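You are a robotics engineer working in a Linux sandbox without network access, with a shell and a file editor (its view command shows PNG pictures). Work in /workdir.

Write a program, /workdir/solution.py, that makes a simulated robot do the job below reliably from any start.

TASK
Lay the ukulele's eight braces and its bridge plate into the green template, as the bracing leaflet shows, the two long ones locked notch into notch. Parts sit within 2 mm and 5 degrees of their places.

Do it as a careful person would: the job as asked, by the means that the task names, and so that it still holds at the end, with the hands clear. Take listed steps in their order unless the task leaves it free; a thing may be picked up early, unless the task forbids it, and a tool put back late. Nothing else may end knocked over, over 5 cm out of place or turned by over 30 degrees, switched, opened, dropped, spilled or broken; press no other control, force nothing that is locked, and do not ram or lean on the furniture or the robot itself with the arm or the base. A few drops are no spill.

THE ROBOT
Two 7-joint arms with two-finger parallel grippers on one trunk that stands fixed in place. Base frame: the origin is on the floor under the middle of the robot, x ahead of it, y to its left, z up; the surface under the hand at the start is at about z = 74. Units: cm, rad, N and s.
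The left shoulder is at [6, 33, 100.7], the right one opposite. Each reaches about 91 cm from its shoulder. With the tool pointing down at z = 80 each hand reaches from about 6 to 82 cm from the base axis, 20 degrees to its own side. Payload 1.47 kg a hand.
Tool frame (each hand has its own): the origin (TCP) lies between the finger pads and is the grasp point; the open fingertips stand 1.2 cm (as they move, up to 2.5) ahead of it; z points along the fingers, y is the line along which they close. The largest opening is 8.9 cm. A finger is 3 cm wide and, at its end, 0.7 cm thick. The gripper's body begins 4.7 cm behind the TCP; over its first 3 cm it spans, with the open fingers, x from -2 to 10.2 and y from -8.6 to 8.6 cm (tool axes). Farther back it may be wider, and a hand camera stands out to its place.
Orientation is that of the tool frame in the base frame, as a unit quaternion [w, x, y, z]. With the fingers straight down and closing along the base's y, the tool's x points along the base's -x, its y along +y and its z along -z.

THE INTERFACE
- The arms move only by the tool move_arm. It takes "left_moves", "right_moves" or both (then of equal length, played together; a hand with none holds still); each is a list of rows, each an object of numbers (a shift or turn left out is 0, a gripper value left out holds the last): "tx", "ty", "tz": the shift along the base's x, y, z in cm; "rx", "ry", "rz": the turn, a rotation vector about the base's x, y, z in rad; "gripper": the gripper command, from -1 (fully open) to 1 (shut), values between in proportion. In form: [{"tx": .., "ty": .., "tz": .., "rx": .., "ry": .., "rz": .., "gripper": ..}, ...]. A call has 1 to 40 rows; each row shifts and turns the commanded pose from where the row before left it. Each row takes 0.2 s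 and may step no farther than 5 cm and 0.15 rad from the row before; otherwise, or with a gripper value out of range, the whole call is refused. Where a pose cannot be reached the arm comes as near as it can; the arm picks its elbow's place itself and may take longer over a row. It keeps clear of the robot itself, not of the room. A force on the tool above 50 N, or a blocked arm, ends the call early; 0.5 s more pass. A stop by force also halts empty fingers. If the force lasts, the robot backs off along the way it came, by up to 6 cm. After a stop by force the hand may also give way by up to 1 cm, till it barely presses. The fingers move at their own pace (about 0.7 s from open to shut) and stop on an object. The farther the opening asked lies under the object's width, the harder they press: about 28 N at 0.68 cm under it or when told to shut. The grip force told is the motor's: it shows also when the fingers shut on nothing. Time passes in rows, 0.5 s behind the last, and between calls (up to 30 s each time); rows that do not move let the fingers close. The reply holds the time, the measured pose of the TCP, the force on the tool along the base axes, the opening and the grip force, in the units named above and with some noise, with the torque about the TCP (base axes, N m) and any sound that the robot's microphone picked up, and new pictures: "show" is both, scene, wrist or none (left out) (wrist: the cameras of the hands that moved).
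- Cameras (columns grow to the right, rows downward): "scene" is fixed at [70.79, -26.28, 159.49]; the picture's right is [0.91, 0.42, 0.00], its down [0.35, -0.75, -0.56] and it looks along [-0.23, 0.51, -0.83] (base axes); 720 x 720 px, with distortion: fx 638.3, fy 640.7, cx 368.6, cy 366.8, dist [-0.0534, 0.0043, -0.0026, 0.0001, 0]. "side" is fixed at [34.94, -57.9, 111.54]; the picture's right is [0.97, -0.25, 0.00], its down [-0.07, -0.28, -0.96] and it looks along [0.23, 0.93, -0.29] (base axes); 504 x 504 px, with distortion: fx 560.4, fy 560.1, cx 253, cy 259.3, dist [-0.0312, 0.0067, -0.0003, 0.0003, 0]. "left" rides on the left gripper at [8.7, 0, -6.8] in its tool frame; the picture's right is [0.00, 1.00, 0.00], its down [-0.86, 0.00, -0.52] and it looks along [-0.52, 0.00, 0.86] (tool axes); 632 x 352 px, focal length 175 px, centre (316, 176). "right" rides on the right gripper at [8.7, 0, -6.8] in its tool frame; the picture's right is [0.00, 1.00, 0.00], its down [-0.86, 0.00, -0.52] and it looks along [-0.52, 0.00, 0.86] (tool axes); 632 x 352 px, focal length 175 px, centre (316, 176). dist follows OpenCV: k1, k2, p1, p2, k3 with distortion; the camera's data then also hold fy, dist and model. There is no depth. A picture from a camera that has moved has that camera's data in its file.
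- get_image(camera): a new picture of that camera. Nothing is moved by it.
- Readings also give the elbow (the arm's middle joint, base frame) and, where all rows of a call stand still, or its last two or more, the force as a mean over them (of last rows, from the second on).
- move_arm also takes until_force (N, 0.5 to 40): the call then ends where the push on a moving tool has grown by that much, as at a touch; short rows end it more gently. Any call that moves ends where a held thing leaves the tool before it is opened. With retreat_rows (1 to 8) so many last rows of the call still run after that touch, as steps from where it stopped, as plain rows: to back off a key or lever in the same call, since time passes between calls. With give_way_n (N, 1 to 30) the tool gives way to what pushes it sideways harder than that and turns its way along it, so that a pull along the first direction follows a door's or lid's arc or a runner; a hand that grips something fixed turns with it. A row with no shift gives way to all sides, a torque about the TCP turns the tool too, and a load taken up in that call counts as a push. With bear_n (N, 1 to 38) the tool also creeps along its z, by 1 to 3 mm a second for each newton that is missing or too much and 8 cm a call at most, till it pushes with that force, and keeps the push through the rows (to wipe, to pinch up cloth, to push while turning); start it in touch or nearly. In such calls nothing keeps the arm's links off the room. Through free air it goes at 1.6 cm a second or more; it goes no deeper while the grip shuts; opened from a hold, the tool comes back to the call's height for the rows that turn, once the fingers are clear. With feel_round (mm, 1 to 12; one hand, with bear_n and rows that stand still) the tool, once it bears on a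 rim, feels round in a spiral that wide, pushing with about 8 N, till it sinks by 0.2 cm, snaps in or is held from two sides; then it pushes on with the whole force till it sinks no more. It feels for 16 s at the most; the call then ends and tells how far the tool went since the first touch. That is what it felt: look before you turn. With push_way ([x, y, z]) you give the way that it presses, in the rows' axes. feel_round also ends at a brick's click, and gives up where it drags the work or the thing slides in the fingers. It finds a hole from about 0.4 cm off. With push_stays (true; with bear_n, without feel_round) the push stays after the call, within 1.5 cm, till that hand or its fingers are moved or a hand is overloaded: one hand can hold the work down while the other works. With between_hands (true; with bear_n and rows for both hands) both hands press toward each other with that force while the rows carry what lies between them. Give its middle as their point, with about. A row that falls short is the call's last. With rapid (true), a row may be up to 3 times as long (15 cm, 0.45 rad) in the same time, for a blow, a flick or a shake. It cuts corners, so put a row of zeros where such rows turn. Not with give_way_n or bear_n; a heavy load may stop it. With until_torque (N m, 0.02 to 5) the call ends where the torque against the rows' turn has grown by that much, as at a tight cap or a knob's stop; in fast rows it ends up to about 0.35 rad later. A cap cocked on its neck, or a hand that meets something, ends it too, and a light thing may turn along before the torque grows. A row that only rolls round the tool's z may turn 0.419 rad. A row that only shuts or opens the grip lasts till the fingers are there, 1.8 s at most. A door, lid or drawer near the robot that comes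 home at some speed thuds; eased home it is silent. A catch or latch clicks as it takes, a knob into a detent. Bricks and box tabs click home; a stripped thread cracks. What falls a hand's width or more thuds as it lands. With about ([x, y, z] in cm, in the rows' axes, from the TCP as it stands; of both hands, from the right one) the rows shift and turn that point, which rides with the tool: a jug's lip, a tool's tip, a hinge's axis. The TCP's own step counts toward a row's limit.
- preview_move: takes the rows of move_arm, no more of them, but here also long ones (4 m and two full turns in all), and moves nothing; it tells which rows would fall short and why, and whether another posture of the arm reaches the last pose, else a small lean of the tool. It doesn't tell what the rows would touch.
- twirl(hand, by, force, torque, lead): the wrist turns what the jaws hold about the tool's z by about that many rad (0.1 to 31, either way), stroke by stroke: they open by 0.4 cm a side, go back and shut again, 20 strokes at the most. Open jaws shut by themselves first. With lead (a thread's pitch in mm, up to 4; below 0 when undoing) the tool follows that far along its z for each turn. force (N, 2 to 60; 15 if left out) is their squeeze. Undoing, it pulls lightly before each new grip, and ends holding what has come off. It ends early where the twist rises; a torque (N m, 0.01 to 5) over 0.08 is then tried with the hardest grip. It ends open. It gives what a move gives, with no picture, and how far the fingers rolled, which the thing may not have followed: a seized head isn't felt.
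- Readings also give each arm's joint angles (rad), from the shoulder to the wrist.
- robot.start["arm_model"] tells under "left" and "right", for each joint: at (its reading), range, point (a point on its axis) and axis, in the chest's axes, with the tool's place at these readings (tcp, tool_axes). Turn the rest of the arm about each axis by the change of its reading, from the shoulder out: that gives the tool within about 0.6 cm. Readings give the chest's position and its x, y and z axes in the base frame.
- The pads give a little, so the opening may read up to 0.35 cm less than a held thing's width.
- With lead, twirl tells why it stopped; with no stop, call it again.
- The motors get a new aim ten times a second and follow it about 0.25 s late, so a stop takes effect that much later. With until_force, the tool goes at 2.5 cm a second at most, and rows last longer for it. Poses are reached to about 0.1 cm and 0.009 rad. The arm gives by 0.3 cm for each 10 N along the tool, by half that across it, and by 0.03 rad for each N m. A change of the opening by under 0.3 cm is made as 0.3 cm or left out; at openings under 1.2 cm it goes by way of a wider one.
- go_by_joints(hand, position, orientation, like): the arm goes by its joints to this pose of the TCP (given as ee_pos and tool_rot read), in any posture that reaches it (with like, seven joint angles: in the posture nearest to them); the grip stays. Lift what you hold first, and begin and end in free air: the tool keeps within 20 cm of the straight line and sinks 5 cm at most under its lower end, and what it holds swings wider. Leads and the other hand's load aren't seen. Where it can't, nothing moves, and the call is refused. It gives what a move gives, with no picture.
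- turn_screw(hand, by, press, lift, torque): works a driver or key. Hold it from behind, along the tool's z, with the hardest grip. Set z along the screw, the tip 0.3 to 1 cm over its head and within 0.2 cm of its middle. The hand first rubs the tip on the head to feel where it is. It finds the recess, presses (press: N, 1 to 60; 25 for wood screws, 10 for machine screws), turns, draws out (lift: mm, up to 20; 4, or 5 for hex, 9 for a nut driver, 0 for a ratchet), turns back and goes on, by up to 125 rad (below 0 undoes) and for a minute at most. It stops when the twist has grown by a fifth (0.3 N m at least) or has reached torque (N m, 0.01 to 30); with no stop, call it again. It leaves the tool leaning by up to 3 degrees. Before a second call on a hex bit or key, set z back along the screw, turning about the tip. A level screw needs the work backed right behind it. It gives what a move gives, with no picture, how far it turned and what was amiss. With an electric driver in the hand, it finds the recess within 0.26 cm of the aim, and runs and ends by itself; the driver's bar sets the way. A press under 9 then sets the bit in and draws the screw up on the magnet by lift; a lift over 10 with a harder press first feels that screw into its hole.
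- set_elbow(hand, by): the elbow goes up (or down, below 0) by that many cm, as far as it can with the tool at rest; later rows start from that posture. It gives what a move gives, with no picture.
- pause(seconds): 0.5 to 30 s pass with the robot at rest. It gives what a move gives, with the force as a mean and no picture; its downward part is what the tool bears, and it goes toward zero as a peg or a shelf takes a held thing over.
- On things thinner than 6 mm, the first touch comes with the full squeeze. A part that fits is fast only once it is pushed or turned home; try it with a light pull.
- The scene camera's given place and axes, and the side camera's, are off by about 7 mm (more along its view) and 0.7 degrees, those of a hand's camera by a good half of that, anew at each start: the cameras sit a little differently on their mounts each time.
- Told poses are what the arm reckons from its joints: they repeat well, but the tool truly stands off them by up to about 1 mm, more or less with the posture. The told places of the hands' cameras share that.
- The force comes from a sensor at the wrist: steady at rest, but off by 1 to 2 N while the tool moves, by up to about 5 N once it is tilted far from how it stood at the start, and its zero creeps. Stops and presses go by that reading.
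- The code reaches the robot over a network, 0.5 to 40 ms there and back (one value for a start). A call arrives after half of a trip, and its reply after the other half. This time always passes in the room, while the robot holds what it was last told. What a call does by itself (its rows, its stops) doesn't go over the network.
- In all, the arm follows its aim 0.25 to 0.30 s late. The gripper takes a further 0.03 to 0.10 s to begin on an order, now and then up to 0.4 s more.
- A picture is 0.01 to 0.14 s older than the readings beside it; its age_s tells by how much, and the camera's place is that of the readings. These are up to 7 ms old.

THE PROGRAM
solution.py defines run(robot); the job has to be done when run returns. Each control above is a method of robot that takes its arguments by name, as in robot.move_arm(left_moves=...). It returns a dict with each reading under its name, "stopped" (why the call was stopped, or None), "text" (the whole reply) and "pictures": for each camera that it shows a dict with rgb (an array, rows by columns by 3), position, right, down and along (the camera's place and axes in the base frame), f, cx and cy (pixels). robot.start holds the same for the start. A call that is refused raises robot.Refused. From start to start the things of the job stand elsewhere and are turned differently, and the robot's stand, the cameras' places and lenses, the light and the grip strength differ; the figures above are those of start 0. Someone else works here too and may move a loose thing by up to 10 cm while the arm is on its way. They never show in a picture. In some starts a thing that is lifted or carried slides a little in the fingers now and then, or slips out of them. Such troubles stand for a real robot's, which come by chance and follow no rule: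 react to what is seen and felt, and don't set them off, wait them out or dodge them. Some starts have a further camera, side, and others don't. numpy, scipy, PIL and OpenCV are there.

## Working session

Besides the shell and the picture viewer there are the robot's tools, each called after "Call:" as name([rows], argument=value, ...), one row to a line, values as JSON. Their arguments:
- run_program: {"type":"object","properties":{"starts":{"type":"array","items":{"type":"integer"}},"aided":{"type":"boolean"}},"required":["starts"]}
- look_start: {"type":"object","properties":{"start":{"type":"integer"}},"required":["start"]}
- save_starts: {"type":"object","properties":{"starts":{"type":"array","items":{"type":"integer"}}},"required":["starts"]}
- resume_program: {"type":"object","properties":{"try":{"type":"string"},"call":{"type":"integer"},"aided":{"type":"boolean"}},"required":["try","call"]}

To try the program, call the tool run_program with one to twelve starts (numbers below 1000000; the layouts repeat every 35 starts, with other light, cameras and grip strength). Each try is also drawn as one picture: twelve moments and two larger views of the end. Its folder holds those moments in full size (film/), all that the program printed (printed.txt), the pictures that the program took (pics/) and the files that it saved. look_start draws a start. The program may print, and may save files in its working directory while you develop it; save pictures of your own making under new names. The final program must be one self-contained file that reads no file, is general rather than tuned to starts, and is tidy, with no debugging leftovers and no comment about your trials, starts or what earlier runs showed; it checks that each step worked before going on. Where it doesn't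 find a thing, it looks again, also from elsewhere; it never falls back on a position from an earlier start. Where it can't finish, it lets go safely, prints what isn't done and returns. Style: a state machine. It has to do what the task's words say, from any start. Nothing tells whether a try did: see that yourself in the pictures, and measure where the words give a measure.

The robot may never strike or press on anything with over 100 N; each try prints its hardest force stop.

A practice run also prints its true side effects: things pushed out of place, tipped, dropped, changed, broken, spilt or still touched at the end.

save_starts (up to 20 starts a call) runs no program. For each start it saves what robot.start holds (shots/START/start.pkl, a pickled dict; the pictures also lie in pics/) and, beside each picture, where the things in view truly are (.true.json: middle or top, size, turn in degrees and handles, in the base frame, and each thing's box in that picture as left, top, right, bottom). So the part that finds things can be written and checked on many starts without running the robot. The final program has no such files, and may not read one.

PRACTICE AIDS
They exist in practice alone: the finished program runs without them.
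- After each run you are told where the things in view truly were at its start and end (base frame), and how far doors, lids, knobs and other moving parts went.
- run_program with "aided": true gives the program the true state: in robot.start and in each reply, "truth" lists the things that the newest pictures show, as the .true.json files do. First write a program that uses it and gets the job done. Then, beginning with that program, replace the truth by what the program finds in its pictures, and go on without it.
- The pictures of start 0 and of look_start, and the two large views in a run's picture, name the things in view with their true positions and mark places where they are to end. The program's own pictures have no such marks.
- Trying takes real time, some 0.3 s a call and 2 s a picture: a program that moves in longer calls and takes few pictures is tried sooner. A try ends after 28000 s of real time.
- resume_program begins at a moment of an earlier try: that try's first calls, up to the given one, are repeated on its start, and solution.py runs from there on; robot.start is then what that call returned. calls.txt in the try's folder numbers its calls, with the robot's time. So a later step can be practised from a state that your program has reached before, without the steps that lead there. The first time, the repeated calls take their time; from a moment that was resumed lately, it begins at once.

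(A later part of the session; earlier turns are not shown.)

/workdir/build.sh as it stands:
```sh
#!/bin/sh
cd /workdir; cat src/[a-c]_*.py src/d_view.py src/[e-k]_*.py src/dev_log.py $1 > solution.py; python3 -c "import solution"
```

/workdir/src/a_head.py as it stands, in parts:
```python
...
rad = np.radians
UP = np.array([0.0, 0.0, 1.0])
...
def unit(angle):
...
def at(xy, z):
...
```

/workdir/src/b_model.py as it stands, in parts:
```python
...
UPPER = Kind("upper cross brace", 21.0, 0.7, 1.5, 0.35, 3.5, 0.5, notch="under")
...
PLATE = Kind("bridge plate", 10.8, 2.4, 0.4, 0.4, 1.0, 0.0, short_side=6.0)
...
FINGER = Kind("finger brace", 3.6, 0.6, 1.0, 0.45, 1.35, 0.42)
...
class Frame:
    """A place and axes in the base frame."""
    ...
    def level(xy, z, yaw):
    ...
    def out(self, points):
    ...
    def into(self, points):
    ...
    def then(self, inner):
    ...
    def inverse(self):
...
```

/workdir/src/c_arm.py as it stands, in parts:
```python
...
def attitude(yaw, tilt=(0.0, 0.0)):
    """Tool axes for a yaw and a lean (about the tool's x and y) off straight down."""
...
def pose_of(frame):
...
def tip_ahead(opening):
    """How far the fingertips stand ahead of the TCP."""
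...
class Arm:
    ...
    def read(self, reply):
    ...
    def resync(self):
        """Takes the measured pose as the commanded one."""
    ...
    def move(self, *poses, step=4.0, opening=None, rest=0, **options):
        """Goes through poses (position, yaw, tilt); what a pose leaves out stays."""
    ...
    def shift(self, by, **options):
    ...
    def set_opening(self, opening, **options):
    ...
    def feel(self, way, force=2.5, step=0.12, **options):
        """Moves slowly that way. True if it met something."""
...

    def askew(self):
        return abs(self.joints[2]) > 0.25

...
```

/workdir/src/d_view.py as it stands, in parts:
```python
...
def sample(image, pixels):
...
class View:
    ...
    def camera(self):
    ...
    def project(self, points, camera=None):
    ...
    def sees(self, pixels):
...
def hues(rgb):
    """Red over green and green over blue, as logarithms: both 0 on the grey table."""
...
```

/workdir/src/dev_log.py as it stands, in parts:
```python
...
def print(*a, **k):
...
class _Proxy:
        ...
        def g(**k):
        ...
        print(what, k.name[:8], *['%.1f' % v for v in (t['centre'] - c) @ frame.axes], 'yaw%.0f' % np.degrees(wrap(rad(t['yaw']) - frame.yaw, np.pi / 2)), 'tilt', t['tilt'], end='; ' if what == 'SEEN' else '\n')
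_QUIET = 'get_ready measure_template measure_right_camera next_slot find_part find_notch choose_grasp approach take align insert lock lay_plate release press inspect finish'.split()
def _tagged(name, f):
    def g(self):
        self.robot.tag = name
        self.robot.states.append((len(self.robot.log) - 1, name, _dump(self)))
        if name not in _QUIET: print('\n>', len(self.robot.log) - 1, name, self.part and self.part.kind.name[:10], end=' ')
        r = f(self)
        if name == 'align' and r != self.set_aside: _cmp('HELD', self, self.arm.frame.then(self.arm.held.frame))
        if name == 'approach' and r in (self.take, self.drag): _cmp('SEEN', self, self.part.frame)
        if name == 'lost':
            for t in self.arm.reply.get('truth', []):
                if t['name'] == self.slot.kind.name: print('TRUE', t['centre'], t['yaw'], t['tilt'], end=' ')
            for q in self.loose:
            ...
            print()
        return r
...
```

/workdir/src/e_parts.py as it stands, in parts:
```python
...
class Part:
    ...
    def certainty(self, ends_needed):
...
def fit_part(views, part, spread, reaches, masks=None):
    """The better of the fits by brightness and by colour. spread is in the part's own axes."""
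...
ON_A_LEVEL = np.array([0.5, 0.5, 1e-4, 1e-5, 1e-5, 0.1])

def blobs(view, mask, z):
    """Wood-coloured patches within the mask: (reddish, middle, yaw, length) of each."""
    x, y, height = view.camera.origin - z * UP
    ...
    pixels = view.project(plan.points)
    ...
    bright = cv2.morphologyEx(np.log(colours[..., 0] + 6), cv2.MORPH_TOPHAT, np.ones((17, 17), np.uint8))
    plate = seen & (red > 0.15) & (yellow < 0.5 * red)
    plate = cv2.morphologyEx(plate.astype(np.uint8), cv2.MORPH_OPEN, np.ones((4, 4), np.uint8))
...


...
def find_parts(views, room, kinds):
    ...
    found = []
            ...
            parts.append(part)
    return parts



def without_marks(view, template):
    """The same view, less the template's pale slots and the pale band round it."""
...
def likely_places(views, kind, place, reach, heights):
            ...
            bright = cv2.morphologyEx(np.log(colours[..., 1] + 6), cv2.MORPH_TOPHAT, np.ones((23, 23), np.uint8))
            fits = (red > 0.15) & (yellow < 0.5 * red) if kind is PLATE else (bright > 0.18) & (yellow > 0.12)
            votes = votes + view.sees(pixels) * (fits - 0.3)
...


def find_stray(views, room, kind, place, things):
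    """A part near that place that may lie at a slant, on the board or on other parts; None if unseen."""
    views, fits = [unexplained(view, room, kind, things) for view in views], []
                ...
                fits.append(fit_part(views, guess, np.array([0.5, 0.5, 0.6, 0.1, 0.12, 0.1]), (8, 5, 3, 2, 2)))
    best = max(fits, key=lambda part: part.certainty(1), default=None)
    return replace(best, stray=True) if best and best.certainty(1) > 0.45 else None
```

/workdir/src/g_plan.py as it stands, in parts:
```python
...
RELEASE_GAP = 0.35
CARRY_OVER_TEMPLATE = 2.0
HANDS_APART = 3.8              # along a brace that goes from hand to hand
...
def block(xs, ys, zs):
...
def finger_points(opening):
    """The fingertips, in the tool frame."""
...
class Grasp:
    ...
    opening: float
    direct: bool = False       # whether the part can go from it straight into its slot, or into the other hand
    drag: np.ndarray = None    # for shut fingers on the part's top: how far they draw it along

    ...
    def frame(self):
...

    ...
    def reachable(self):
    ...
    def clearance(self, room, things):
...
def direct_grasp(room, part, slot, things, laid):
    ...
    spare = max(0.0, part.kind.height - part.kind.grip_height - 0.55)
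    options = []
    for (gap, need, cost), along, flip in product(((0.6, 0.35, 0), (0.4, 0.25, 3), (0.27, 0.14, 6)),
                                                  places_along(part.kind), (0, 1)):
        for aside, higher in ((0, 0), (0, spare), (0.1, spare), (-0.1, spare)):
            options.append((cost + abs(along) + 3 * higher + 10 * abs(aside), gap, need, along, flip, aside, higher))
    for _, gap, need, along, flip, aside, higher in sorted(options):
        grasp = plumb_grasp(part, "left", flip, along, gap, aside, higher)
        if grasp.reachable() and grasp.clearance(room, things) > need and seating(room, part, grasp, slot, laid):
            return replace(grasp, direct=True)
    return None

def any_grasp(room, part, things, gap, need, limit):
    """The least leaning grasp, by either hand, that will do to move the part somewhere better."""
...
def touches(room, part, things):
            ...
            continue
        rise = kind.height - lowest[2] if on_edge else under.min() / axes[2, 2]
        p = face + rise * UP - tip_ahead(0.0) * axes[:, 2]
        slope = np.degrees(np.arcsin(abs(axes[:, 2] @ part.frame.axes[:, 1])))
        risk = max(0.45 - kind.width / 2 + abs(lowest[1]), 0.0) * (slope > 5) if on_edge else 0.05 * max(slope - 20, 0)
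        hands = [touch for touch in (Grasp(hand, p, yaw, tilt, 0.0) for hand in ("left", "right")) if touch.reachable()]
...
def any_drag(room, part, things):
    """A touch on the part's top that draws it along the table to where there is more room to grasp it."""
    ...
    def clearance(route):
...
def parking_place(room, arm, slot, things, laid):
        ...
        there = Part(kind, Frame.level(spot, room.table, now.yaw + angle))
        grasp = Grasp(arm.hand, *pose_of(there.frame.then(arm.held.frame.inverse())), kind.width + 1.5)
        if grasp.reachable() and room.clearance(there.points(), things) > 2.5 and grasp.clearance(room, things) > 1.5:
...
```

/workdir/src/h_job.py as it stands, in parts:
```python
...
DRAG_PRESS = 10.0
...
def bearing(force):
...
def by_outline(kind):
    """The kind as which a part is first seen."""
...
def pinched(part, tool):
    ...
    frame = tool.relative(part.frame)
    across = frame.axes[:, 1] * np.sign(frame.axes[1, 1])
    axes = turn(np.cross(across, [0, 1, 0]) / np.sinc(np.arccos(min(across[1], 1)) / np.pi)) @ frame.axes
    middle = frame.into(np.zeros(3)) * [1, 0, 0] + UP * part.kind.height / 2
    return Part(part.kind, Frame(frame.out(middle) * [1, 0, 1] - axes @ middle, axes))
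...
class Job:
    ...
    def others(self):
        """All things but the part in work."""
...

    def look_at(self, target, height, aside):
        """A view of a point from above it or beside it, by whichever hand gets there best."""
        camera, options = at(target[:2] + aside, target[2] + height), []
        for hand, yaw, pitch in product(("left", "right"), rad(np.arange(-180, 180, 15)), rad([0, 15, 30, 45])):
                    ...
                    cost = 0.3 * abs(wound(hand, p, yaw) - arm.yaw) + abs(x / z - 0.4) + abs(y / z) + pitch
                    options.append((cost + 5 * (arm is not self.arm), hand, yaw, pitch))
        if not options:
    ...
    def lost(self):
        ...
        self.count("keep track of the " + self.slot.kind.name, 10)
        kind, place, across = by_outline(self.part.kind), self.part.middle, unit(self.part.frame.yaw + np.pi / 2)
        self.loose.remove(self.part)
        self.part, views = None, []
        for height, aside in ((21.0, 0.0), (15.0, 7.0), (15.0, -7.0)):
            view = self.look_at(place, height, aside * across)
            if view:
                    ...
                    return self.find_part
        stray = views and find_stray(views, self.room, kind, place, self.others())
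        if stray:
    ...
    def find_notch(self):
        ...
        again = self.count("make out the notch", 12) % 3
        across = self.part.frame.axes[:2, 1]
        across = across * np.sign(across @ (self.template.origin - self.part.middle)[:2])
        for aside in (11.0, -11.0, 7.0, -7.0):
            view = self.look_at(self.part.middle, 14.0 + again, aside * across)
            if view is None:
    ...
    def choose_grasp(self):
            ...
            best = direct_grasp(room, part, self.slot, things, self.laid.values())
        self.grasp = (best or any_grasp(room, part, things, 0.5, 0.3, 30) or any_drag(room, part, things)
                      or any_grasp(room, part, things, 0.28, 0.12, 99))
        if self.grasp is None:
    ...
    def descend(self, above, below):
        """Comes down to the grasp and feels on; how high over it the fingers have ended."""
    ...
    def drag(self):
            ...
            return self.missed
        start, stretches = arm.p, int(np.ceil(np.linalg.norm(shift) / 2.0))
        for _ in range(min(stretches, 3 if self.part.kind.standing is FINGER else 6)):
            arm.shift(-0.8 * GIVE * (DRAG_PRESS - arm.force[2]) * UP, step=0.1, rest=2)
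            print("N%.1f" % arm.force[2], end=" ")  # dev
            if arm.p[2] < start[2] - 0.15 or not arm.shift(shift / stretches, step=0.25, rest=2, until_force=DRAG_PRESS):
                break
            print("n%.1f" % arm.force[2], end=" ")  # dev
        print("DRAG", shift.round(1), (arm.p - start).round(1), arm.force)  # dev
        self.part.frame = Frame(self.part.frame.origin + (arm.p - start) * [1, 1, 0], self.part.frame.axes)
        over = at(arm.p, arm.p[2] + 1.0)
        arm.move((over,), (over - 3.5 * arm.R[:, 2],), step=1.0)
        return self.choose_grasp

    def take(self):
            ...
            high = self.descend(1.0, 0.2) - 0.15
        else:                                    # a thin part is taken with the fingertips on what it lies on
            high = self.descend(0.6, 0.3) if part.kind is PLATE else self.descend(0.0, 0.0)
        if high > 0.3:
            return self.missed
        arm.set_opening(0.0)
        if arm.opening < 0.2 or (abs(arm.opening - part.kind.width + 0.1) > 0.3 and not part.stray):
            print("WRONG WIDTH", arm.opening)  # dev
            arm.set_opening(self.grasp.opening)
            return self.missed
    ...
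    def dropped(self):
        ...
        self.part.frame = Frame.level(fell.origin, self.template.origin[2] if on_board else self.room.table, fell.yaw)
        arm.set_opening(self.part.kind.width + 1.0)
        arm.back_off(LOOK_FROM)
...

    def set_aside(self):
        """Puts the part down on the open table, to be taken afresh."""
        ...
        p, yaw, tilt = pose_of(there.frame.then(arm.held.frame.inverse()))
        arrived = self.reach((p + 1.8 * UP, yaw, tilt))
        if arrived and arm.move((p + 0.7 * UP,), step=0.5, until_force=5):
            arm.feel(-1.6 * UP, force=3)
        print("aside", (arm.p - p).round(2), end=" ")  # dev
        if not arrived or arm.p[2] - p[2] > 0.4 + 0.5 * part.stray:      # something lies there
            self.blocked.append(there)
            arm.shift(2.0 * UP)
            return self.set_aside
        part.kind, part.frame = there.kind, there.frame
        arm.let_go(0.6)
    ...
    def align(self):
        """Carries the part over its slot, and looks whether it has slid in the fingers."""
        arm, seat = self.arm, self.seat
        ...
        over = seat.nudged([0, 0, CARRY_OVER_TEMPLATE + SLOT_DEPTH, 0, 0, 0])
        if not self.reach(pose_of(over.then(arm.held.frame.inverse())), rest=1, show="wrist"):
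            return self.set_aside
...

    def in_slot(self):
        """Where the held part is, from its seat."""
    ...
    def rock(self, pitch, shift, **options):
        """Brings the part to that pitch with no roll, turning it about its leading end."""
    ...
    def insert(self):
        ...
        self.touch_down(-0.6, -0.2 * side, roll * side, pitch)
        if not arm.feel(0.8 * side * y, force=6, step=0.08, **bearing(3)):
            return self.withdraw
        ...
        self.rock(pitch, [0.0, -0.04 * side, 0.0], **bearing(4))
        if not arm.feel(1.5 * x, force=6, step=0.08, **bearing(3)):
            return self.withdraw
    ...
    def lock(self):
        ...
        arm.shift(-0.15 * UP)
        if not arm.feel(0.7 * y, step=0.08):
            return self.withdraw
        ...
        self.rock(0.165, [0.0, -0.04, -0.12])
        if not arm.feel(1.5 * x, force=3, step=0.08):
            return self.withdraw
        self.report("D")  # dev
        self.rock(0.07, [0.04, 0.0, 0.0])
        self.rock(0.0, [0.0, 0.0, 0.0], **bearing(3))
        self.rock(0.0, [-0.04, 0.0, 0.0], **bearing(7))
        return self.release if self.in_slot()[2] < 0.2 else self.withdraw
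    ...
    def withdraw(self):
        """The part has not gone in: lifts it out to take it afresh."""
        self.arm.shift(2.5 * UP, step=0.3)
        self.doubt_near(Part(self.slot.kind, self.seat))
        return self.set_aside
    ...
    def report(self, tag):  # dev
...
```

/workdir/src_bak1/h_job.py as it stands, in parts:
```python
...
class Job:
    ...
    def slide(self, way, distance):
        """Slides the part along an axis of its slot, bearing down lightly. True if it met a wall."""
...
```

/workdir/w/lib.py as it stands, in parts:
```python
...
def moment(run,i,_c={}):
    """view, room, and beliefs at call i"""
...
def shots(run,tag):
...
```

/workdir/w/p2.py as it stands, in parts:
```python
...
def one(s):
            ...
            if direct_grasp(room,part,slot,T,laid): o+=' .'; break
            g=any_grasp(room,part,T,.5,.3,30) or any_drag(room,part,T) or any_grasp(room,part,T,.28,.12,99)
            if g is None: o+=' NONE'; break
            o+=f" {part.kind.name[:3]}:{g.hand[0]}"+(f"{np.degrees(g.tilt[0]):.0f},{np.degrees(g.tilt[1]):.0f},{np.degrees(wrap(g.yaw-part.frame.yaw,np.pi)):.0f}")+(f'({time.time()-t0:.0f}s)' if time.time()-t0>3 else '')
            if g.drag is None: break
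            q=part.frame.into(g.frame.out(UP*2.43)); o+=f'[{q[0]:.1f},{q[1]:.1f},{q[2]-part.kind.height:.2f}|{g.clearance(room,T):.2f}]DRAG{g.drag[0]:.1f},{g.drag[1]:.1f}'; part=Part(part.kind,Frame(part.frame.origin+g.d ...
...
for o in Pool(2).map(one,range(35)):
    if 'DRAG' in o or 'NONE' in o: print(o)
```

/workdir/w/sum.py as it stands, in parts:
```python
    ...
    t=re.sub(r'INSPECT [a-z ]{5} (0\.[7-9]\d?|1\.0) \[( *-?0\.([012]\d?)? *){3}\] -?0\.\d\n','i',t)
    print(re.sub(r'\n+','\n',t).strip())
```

View /workdir/w/a.png

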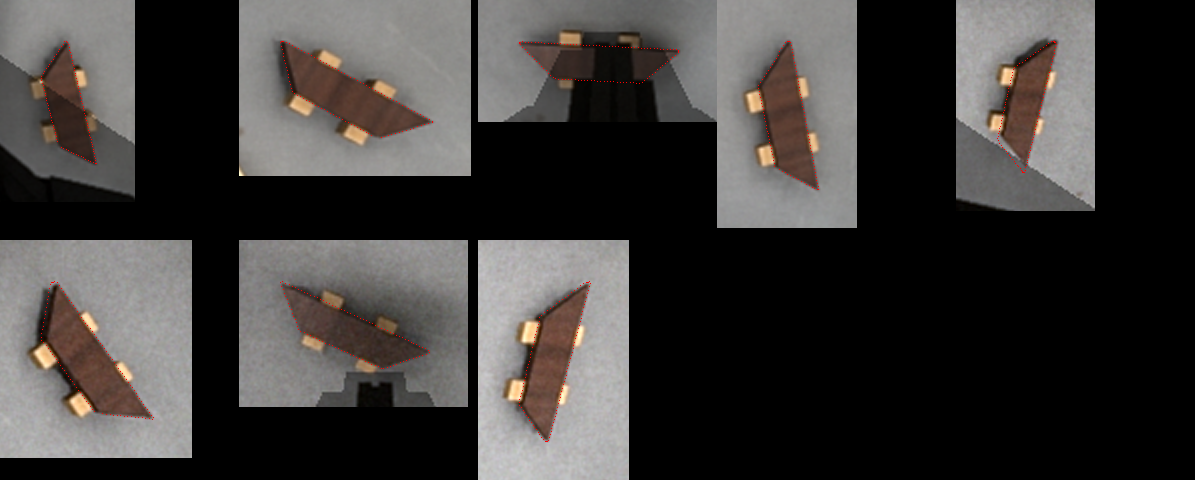

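```bash
cd /workdir && cat > w/pl4.py <<'EOF'
exec(open('/workdir/w/lib.py').read())
def st(v,pts):
    px=v.project(pts)[None]; ok=v.sees(px)[0]
    if ok.mean()<.9: return None
    c=sample(cv2.GaussianBlur(v.rgb,(0,0),.8),px)[0]; r,y=hues(c); return np.median(r),np.median(y),np.median(y/np.maximum(r,.01)),np.percentile(y/np.maximum(r,.01),90),np.median(c[:,1])
for run in sys.argv[1:]:
    o={}
    for i in shots(run,'measure_right_camera')+shots(run,'measure_room')+shots(run,'measure_template'):
        m=moment(run,i); v=m.view
        for t in m.reply.get('truth',[]):
            c=np.array(t['centre'])
            if np.linalg.norm((v.camera.origin-c)[:2])>1.3*(v.camera.origin[2]-74): continue
            if t['name']=='bridge plate':
                s=st(v,Frame.level(c,c[2]+.2,rad(t['yaw']+90)).out(block(np.linspace(-2.5,2.5,9),(-.6,0,.6),(0,))))
                if s: o.setdefault('P'+v.arm.hand[0],[]).append(s)
            if t['name']=='transverse bar':
                f=Frame.level(c,74,rad(t['yaw'])); q=f.into(v.camera.origin)
                s=abs(q[1])>9 and st(v,f.out(block(np.linspace(-3,3,9),(np.sign(q[1])*.45,),(.6,.9))))
                if s: o.setdefault('W',[]).append(s)
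    print(run[4:],*[f'{k} '+' '.join('%.2f'%a for a in np.mean(x,0)[:4])+' |' for k,x in sorted(o.items())])
EOF
python3 w/pl4.py 020_start{2,6,8,27,30,32} 017_start3 016_start{1,7,10,22} 014_start{4,5,14,24} 2>&1 | tail -20
```

```text
start2 Pl 0.30 0.13 0.43 0.53 | Pr 0.29 0.12 0.41 0.46 | W 0.18 0.36 1.99 2.19 |
start6 Pl 0.27 0.10 0.38 0.43 | Pr 0.32 0.14 0.46 0.49 | W 0.17 0.35 2.03 2.13 |
start8 Pl 0.28 0.09 0.34 0.41 | Pr 0.31 0.13 0.41 0.45 | W 0.18 0.36 2.06 2.30 |
start27 Pl 0.33 0.15 0.46 0.53 | Pr 0.34 0.17 0.49 0.53 | W 0.19 0.37 1.97 2.12 |
start30 Pr 0.31 0.14 0.43 0.53 | W 0.16 0.34 2.19 2.29 |
start32 Pl 0.30 0.12 0.41 0.45 | Pr 0.31 0.16 0.49 0.64 | W 0.14 0.35 2.47 2.62 |
start3 Pl 0.28 0.10 0.37 0.40 | Pr 0.32 0.11 0.36 0.41 | W 0.18 0.34 1.93 1.99 |
start1 Pl 0.24 0.09 0.35 0.43 | Pr 0.26 0.11 0.41 0.51 | W 0.17 0.36 2.08 2.25 |
start7 Pl 0.29 0.10 0.34 0.38 | Pr 0.28 0.11 0.39 0.44 | W 0.18 0.35 1.92 2.03 |
start10 Pr 0.33 0.14 0.43 0.49 | W 0.16 0.36 2.17 2.34 |
start22 Pl 0.30 0.11 0.39 0.44 | Pr 0.32 0.15 0.49 0.55 | W 0.18 0.38 2.14 2.22 |
start4 Pl 0.31 0.13 0.41 0.46 | Pr 0.30 0.12 0.39 0.43 | W 0.17 0.34 2.04 2.14 |
start5 Pr 0.32 0.14 0.43 0.50 | W 0.17 0.35 2.09 2.17 |
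start14 Pr 0.33 0.17 0.52 0.60 | W 0.16 0.38 2.35 2.52 |
start24 Pl 0.31 0.13 0.41 0.44 | Pr 0.30 0.12 0.40 0.44 | W 0.19 0.37 1.95 2.03 |
```

```bash
cd /workdir && python3 - <<'EOF'
p='src/e_parts.py'; s=open(p).read()
s=s.replace('''def blobs(view, mask, z):''','''def rosewood(red, yellow):
    return (red > 0.15) & (yellow < 0.72 * red)


def blobs(view, mask, z):''')
s=s.replace("plate = seen & (red > 0.15) & (yellow < 0.5 * red)","plate = seen & rosewood(red, yellow)")
s=s.replace("fits = (red > 0.15) & (yellow < 0.5 * red) if kind is PLATE","fits = rosewood(red, yellow) if kind is PLATE")
s=s.replace('''    return parts



def without_marks''','''    return parts


def without_marks''')
s=s.replace('''    best = max(fits, key=lambda part: part.certainty(1), default=None)
    return replace(best, stray=True) if best and best.certainty(1) > 0.45 else None
''','''    best = max(fits, key=lambda part: part.certainty(1), default=None)
    if best is None or best.certainty(1) < 0.45:
        return None
    if best.frame.origin[2] < room.table + 0.4:
        level = replace(best, frame=Frame.level(best.frame.origin, room.table, best.frame.yaw))
        level = fit_part(views, level, ON_A_LEVEL, (3, 2))
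        if level.score > best.score - 0.1:
            return level
    return replace(best, stray=True)
''')
s=s.replace('''    """A part near that place that may lie at a slant, on the board or on other parts; None if unseen."""''','''    """A part near that place, also where it lies at a slant, on the board or on other parts; None if unseen."""''')
open(p,'w').write(s)

p='src/g_plan.py'; s=open(p).read()
s=s.replace("CARRY_OVER_TEMPLATE = 2.0","CARRY_OVER_TEMPLATE = 2.8")
s=s.replace('''    direct: bool = False ''','''    by_ends: bool = False
    direct: bool = False ''')
s=s.replace('''def any_grasp(room''','''def end_grasp(room, part, things):
    """A short brace taken by its two ends, for which the fingers need room on one side of it only."""
    if part.kind.standing is not FINGER:
        return None
    options = [(abs(pitch) + 10 * abs(reach - 1.5) - 40 * gap, rad(pitch), reach, gap) for pitch, reach, gap in
               product(range(-48, 49, 8), (0.25, 0.6, 1.0, 1.5, 2.0, 2.4), (0.6, 0.35))
               if reach * np.tan(rad(abs(pitch))) < 0.29 and (pitch or reach > 0.3)]
    for (_, pitch, reach, gap), hand, flip in product(sorted(options), ("right", "left"), (1, -1)):
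        yaw, opening = part.frame.yaw + flip * np.pi / 2, FINGER.length + 2 * gap
        axes, side = attitude(yaw, (0.0, pitch)), -1.0 if pitch > 0 else 1.0
        corner = part.frame.origin + side * reach * attitude(yaw)[:, 0]          # the fingertips' lowest
        p = corner - axes @ [side * 1.5, 0.0, tip_ahead(opening)]
        grasp = Grasp(hand, p, yaw, (0.0, pitch), opening, by_ends=True)
        if grasp.reachable() and grasp.clearance(room, things) > 0.3:
            return grasp
    return None


def any_grasp(room''')
s=s.replace('''        rise = kind.height - lowest[2] if on_edge else under.min() / axes[2, 2]
''','''        rise = kind.height - lowest[2] if on_edge else under.min() / axes[2, 2]
        if lowest[2] + rise < 0.3:
            continue
''')
s=s.replace("arm.held.frame.inverse())), kind.width + 1.5)","arm.held.frame.inverse())), arm.opening + 1.5)")
open(p,'w').write(s)

p='w/p2.py'; s=open(p).read()
s=s.replace("g=any_grasp(room,part,T,.5,.3,30) or","g=end_grasp(room,part,T) or any_grasp(room,part,T,.5,.3,30) or")
s=s.replace("if g.drag is None: break","if g.by_ends: q=part.frame.into(g.frame.out(finger_points(g.opening))); o+=f'ENDS[{q[:,1].min():.1f},{q[:,1].max():.1f},{q[:,2].min():.2f}|{g.clearance(room,T):.2f}]'\n            if g.drag is None: break")
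s=s.replace("if 'DRAG' in o or","if 'DRAG' in o or 'ENDS' in o or")
open(p,'w').write(s)
EOF
python3 - <<'EOF'
exec(open('/workdir/w/lib.py').read())
print(attitude(0.,(0.,.3)))
for run in ('020_start27','020_start32','020_start2'):
  for i in shots(run,'measure_right_camera')[:1]+shots(run,'measure_template')[:1]:
    m=moment(run,i); v=m.view; px=v.project(m.room.template.out(block((-12,-11,11,12),(-1,0,1,2),(-.66,))))[None]; r,y=hues(sample(v.rgb,px)[0]); print(np.median(r).round(2),np.median(y).round(2),end=' | ')
EOF
python3 w/p2.py
```

```text
[[-0.955  0.    -0.296]
 [ 0.     1.     0.   ]
 [ 0.296  0.    -0.955]]
0.27 0.44 | 0.28 0.46 | 0.25 0.44 | 0.26 0.44 | 0.26 0.43 | 0.27 0.44 | 1 . . . . . lon:r0,0,0 . fin:r0,0,-90ENDS[-1.5,1.5,0.00|4.71] .
2 . . . . . . . fin:l0,0,0[-0.0,-0.3,-0.00|0.35]DRAG-3.0,-2.7 . fin:r0,0,-90ENDS[-1.5,1.5,0.00|5.99]
3 . . nec:l20,0,0(8s)[0.0,-0.3,0.15|1.05]DRAG-1.3,-3.8 . . bri:r0,0,0 . . . .
6 . . . . bri:r0,0,0 . sho:r-40,0,30[0.0,0.3,0.45|2.49]DRAG-5.3,-10.8 sho:r-15,0,0 . .
8 . . nec:l0,0,0(7s)[0.0,0.0,0.00|0.67]DRAG1.3,1.5 . . bri:r0,0,0 . . . fin:r0,0,0[0.0,-0.3,0.00|0.47]DRAG3.0,-2.6 .
9 low:l25,0,0 . . . bri:r0,-40,-10 . . . fin:r0,-24,-90ENDS[-2.1,0.8,0.00|0.52]
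10 . . . . bri:r0,0,0 . . . fin:l0,-16,-90ENDS[-1.2,1.9,0.00|0.46]
11 . . nec:l20,0,0(7s)[-0.0,0.3,0.15|1.03]DRAG-1.6,-3.7 . . . . . . .
12 low:l10,0,0 . . . . . . fin:l0,-32,-90ENDS[-2.3,0.6,0.00|1.07] fin:r0,0,-90ENDS[-1.5,1.5,0.00|4.20]
13 low:l-25,0,0 . nec:l0,0,0(8s)[0.0,0.3,0.00|0.65]DRAG-0.5,0.9 . . bri:r0,0,0 . . . fin:r0,0,-90ENDS[-1.5,1.5,0.00|4.60]
14 . . . . bri:l0,-24,0 . . fin:r0,0,-90ENDS[-1.5,1.5,0.00|2.04] fin:r0,0,-90ENDS[-1.5,1.5,0.00|5.40]
15 . . . . . . . fin:l0,-8,-90ENDS[-1.6,1.5,0.00|1.35] fin:r0,-16,-90ENDS[-1.2,1.9,0.00|4.24]
19 . . nec:l-20,0,0(5s)[-0.0,0.3,0.15|1.30]DRAG-1.5,-3.7 . . bri:r0,0,0 . . . .
21 low:l-10,0,0 . nec:l0,0,0(8s)[0.0,0.3,0.00|0.80]DRAG-1.4,1.4 . . bri:l0,-16,0 . . . .
24 . . . . . . . fin:r0,0,-90ENDS[-1.5,1.5,0.00|2.76] .
25 . . . . . . . . fin:r0,0,-90ENDS[-1.5,1.5,0.00|3.54]
26 low:l15,0,0 . . . bri:r0,0,0 . . fin:r0,-8,-90ENDS[-1.5,1.6,0.00|2.14] .
27 . . . . . . . . fin:l0,32,-90ENDS[-2.3,0.6,0.00|3.66]
28 . upp:l20,0,0 . . . . sho:r0,0,0 fin:r0,0,-90ENDS[-1.5,1.5,0.00|5.25] .
30 . . . . bri:r0,-16,0 lon:l-10,0,0(3s)[0.0,0.3,0.11|0.41]DRAG0.0,-6.0 lon:l-15,-8,0 . . .
32 . . nec:r-10,0,0(10s)[-0.0,-0.3,0.07|0.66]DRAG-3.0,-0.1 . . bri:r0,-16,0 . . . .
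34 . . . . . . . fin:r0,0,-90ENDS[-1.5,1.5,0.00|2.28] .
```

```bash
cd /workdir && python3 - <<'EOF'
p='src/g_plan.py'; s=open(p).read()
a=s.index("    options = [(abs(pitch) + 10"); b=s.index("        axes, side = attitude(yaw, (0.0, pitch))")
s=s[:a]+'''    options = []
    for pitch, turned, reach, gap in product(range(-48, 49, 8), range(-18, 19, 6), np.arange(0.3, 2.8, 0.3), (0.6, 0.35)):
        skew = FINGER.length / 2 * np.sin(rad(abs(turned)))
        if 0.25 + skew < reach < 2.8 - skew and (reach + skew) * np.tan(rad(abs(pitch))) < 0.29:
            cost = abs(pitch) + abs(turned) + 10 * abs(reach - 1.5) - 40 * gap
            options.append((cost, rad(pitch), rad(turned), reach, gap))
    for (_, pitch, turned, reach, gap), hand, flip in product(sorted(options), ("right", "left"), (1, -1)):
        yaw, opening = part.frame.yaw + flip * np.pi / 2 + turned, FINGER.length + 2 * gap
'''+s[b:]
s=s.replace("if grasp.reachable() and grasp.clearance(room, things) > 0.3:","if grasp.reachable() and grasp.clearance(room, things) > 0.25:")
open(p,'w').write(s)

p='src/c_arm.py'; s=open(p).read()
s=s.replace('''    def askew(self):''','''    def slide(self, way, usual, **options):
        """Feels along that way for a wall. A stop well short of the usual distance is tried again."""
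        start, length = self.p, np.linalg.norm(way)
        if not self.feel(way, step=0.08, **options):
            return False
        gone = (self.p - start) @ way / length
        return gone > 0.7 * usual or self.feel(way * (1 - gone / length), step=0.08, **options)

    def askew(self):''')
open(p,'w').write(s)

p='src/h_job.py'; s=open(p).read()
s=s.replace('''    across = frame.axes[:, 1] * np.sign(frame.axes[1, 1])
''','''    index = int(np.argmax(np.abs(frame.axes[1, :2])))            # 0 where it is held by its ends
    across = frame.axes[:, index] * np.sign(frame.axes[1, index])
''')
s=s.replace("middle = frame.into(np.zeros(3)) * [1, 0, 0] + UP","middle = frame.into(np.zeros(3)) * [index, 0, 0] + UP")
s=s.replace('''        self.grasp = (best or any_grasp(room, part, things, 0.5, 0.3, 30) or any_drag(room, part, things)
                      or any_grasp(room, part, things, 0.28, 0.12, 99))''','''        self.grasp = (best or end_grasp(room, part, things) or any_grasp(room, part, things, 0.5, 0.3, 30)
                      or any_drag(room, part, things) or any_grasp(room, part, things, 0.28, 0.12, 99))''')
# look_at with a preferred line
s=s.replace('''    def look_at(self, target, height, aside):
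        """A view of a point from above it or beside it, by whichever hand gets there best."""
        camera, options = at(target[:2] + aside, target[2] + height), []''','''    def look_at(self, part, height, aside):
        """A view of a part from above it or beside it, by whichever hand gets there best."""
        target, options = part.middle, []
        camera = at(target[:2] + aside * unit(part.frame.yaw + np.pi / 2), target[2] + height)''')
s=s.replace('''                    options.append((cost + 5 * (arm is not self.arm), hand, yaw, pitch))''','''                    cost += 0.06 * part.kind.length * abs(np.cos(yaw - part.frame.yaw))      # the picture is widest across
                    options.append((cost + 5 * (arm is not self.arm), hand, yaw, pitch))''')
s=s.replace('''        kind, place, across = by_outline(self.part.kind), self.part.middle, unit(self.part.frame.yaw + np.pi / 2)
        self.loose.remove(self.part)
        self.part, views = None, []
''','''        believed, kind, self.part, views = self.part, by_outline(self.part.kind), None, []
        self.loose.remove(believed)
''')
s=s.replace("view = self.look_at(place, height, aside * across)","view = self.look_at(believed, height, aside)")
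s=s.replace("find_stray(views, self.room, kind, place, self.others())","find_stray(views, self.room, kind, believed.middle, self.others())")
s=s.replace('''        across = self.part.frame.axes[:2, 1]
        across = across * np.sign(across @ (self.template.origin - self.part.middle)[:2])
''','''        side = np.sign(self.part.frame.into(self.template.origin)[1])
''')
s=s.replace("view = self.look_at(self.part.middle, 14.0 + again, aside * across)","view = self.look_at(self.part, 14.0 + again, side * aside)")
# drag
a=s.index("        start, stretches = arm.p"); b=s.index('        print("DRAG"')
s=s[:a]+'''        start, stretches = arm.p, int(np.ceil(np.linalg.norm(shift) / 2.0))
        for _ in range(3):
            if arm.force[2] < DRAG_PRESS - 1.5:
                arm.shift(-0.045 * (DRAG_PRESS - arm.force[2]) * UP, step=0.1, rest=2)
        print("N%.1f" % arm.force[2], end=" ")  # dev
        for _ in range(stretches):
            moved = arm.shift(shift / stretches, step=0.25, rest=2, until_force=DRAG_PRESS)
            print("n%.1f" % arm.force[2], end=" ")  # dev
            sideways = abs((arm.p - start) @ self.part.frame.axes[:, 1])
            if not moved or arm.force[2] < 0.4 * DRAG_PRESS or sideways > 3 * self.part.kind.width:
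                break
'''+s[b:]
# take
s=s.replace('''        else:                                    # a thin part is taken with the fingertips on what it lies on
            high = self.descend(0.6, 0.3) if part.kind is PLATE else self.descend(0.0, 0.0)
''','''        elif part.kind is PLATE or self.grasp.by_ends:           # too thin, unless the fingertips are right down
            high = self.descend(0.6, 0.3)
        else:
            high = self.descend(0.0, 0.0)
''')
s=s.replace('''        if arm.opening < 0.2 or (abs(arm.opening - part.kind.width + 0.1) > 0.3 and not part.stray):''','''        width = part.kind.length if self.grasp.by_ends else part.kind.width
        if arm.opening < 0.2 or (abs(arm.opening - width + 0.1) > 0.3 and not part.stray):''')
s=s.replace("arm.set_opening(self.part.kind.width + 1.0)","arm.set_opening(self.grasp.opening)")
# set_aside
s=s.replace('''        arrived = self.reach((p + 1.8 * UP, yaw, tilt))
        if arrived and arm.move((p + 0.7 * UP,), step=0.5, until_force=5):
            arm.feel(-1.6 * UP, force=3)
        print("aside", (arm.p - p).round(2), end=" ")  # dev
        if not arrived or arm.p[2] - p[2] > 0.4 + 0.5 * part.stray:      # something lies there
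            self.blocked.append(there)
            arm.shift(2.0 * UP)
            return self.set_aside
''','''        p[2] = max(p[2], self.room.table - (finger_points(arm.opening) @ attitude(yaw, tilt)[2]).min())
        if not self.reach((p + 2.0 * UP, yaw, tilt)):
            self.blocked.append(there)
            return self.set_aside
        if arm.move((p + 0.9 * UP,), step=0.5, until_force=5):
            arm.feel(-1.8 * UP, force=3)
        print("aside", (arm.p - p).round(2), end=" ")  # dev
        high = arm.p[2] - p[2]
        if high > 0.35 + 0.5 * part.stray:       # something lies there, or the part has slid down in the fingers
            self.blocked.append(there)
            arm.shift(2.0 * UP)
            if abs(high - before) > 0.2:
                return partial(self.set_aside, high)
            arm.feel(-2.5 * UP, force=3)
''')
s=s.replace("def set_aside(self):","def set_aside(self, before=0.0):")
# align without the picture
a=s.index("        if not self.reach(pose_of(over.then"); b=s.index("    def in_slot(self):")
s=s[:a]+'''        if not self.reach(pose_of(over.then(arm.held.frame.inverse())), rest=1):
            return self.set_aside
        return {PLATE: self.lay_plate, UPPER: self.lock}.get(self.slot.kind, self.insert)

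'''+s[b:]
s=s.replace('"""Carries the part over its slot, and looks whether it has slid in the fingers."""','"""Carries the part over its slot."""')
# insert, lock
s=s.replace("if not arm.feel(0.8 * side * y, force=6, step=0.08, **bearing(3)):","if not arm.slide(0.8 * side * y, 0.25, force=6, **bearing(3)):")
s=s.replace("if not arm.feel(1.5 * x, force=6, step=0.08, **bearing(3)):","if not arm.slide((1.1 if kind is FINGER else 1.5) * x, 0.65, force=6, **bearing(3)):")
s=s.replace("if not arm.feel(0.7 * y, step=0.08):","if not arm.slide(0.7 * y, 0.3):")
s=s.replace("if not arm.feel(1.5 * x, force=3, step=0.08):","if not arm.slide(1.5 * x, 0.65, force=3):")
s=s.replace('''        self.rock(0.07, [0.04, 0.0, 0.0])
        self.rock(0.0, [0.0, 0.0, 0.0], **bearing(3))
''','''        self.rock(0.08, [0.04, 0.0, 0.0])
        self.rock(0.035, [0.0, 0.0, 0.0], **bearing(3))
        for aside in (0.15, 0.15, -0.45, -0.15):                 # till notch meets notch
            if self.in_slot()[2] > 0.52:
                arm.shift(aside * y, step=0.05, rest=1, **bearing(3))
                self.report("W")  # dev
        if self.in_slot()[2] > 0.52:
            return self.withdraw
        self.rock(0.0, [0.0, 0.0, 0.0], **bearing(3))
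''')
s=s.replace('''        self.arm.shift(2.5 * UP, step=0.3)
''','''        self.arm.resync()
        self.arm.shift(2.5 * UP, step=0.3)
''')
open(p,'w').write(s)

p='src/dev_log.py'; s=open(p).read()
s=s.replace("def g(self):\n        self.robot.tag = name","def g(self, *a):\n        self.robot.tag = name").replace("r = f(self)","r = f(self, *a)")
s=s.replace("if name == 'align' and r != self.set_aside: _cmp","if name == 'align' and r != self.set_aside and 0: _cmp")
s=s.replace("_QUIET = 'get_ready ","_QUIET = 'get_ready measure_room ")
open(p,'w').write(s)
p='w/sum.py'; s=open(p).read()
s=s.replace("    print(re.sub(r'\\n+','\\n',t).strip())","    L=re.sub(r'\\n+','\\n',t).strip().split('\\n'); n=int(sys.argv[2]) if len(sys.argv)>2 else 16\n    print('\\n'.join(l[:330] for l in L[:n])+('\\n...%d more'%(len(L)-n))*(len(L)>n))")
open(p,'w').write(s)
EOF
./build.sh; python3 w/p2.py | grep -E "^(2|8|27|9|10|12) |NONE"
```

```text
2 . . . . . . . fin:r0,0,78ENDS[-3.0,1.2,0.00|0.45] fin:r0,0,-90ENDS[-1.5,1.5,0.00|5.99]
8 . . nec:l0,0,0(7s)[0.0,0.0,0.00|0.67]DRAG1.3,1.5 . . bri:r0,0,0 . . . fin:r0,0,-78ENDS[-3.0,1.2,0.00|0.49]
9 low:l25,0,0 . . . bri:r0,-40,-10 . . . fin:r0,-16,84ENDS[-2.6,1.1,0.00|0.38]
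10 . . . . bri:r0,0,0 . . . fin:l0,-16,-84ENDS[-1.1,2.6,0.00|0.38]
12 low:l10,0,0 . . . . . . fin:l0,-32,-90ENDS[-2.2,0.6,0.00|1.03] fin:r0,0,-90ENDS[-1.5,1.5,0.00|4.20]
27 . . . . . . . . fin:l0,32,-90ENDS[-2.2,0.6,0.00|3.66]
```

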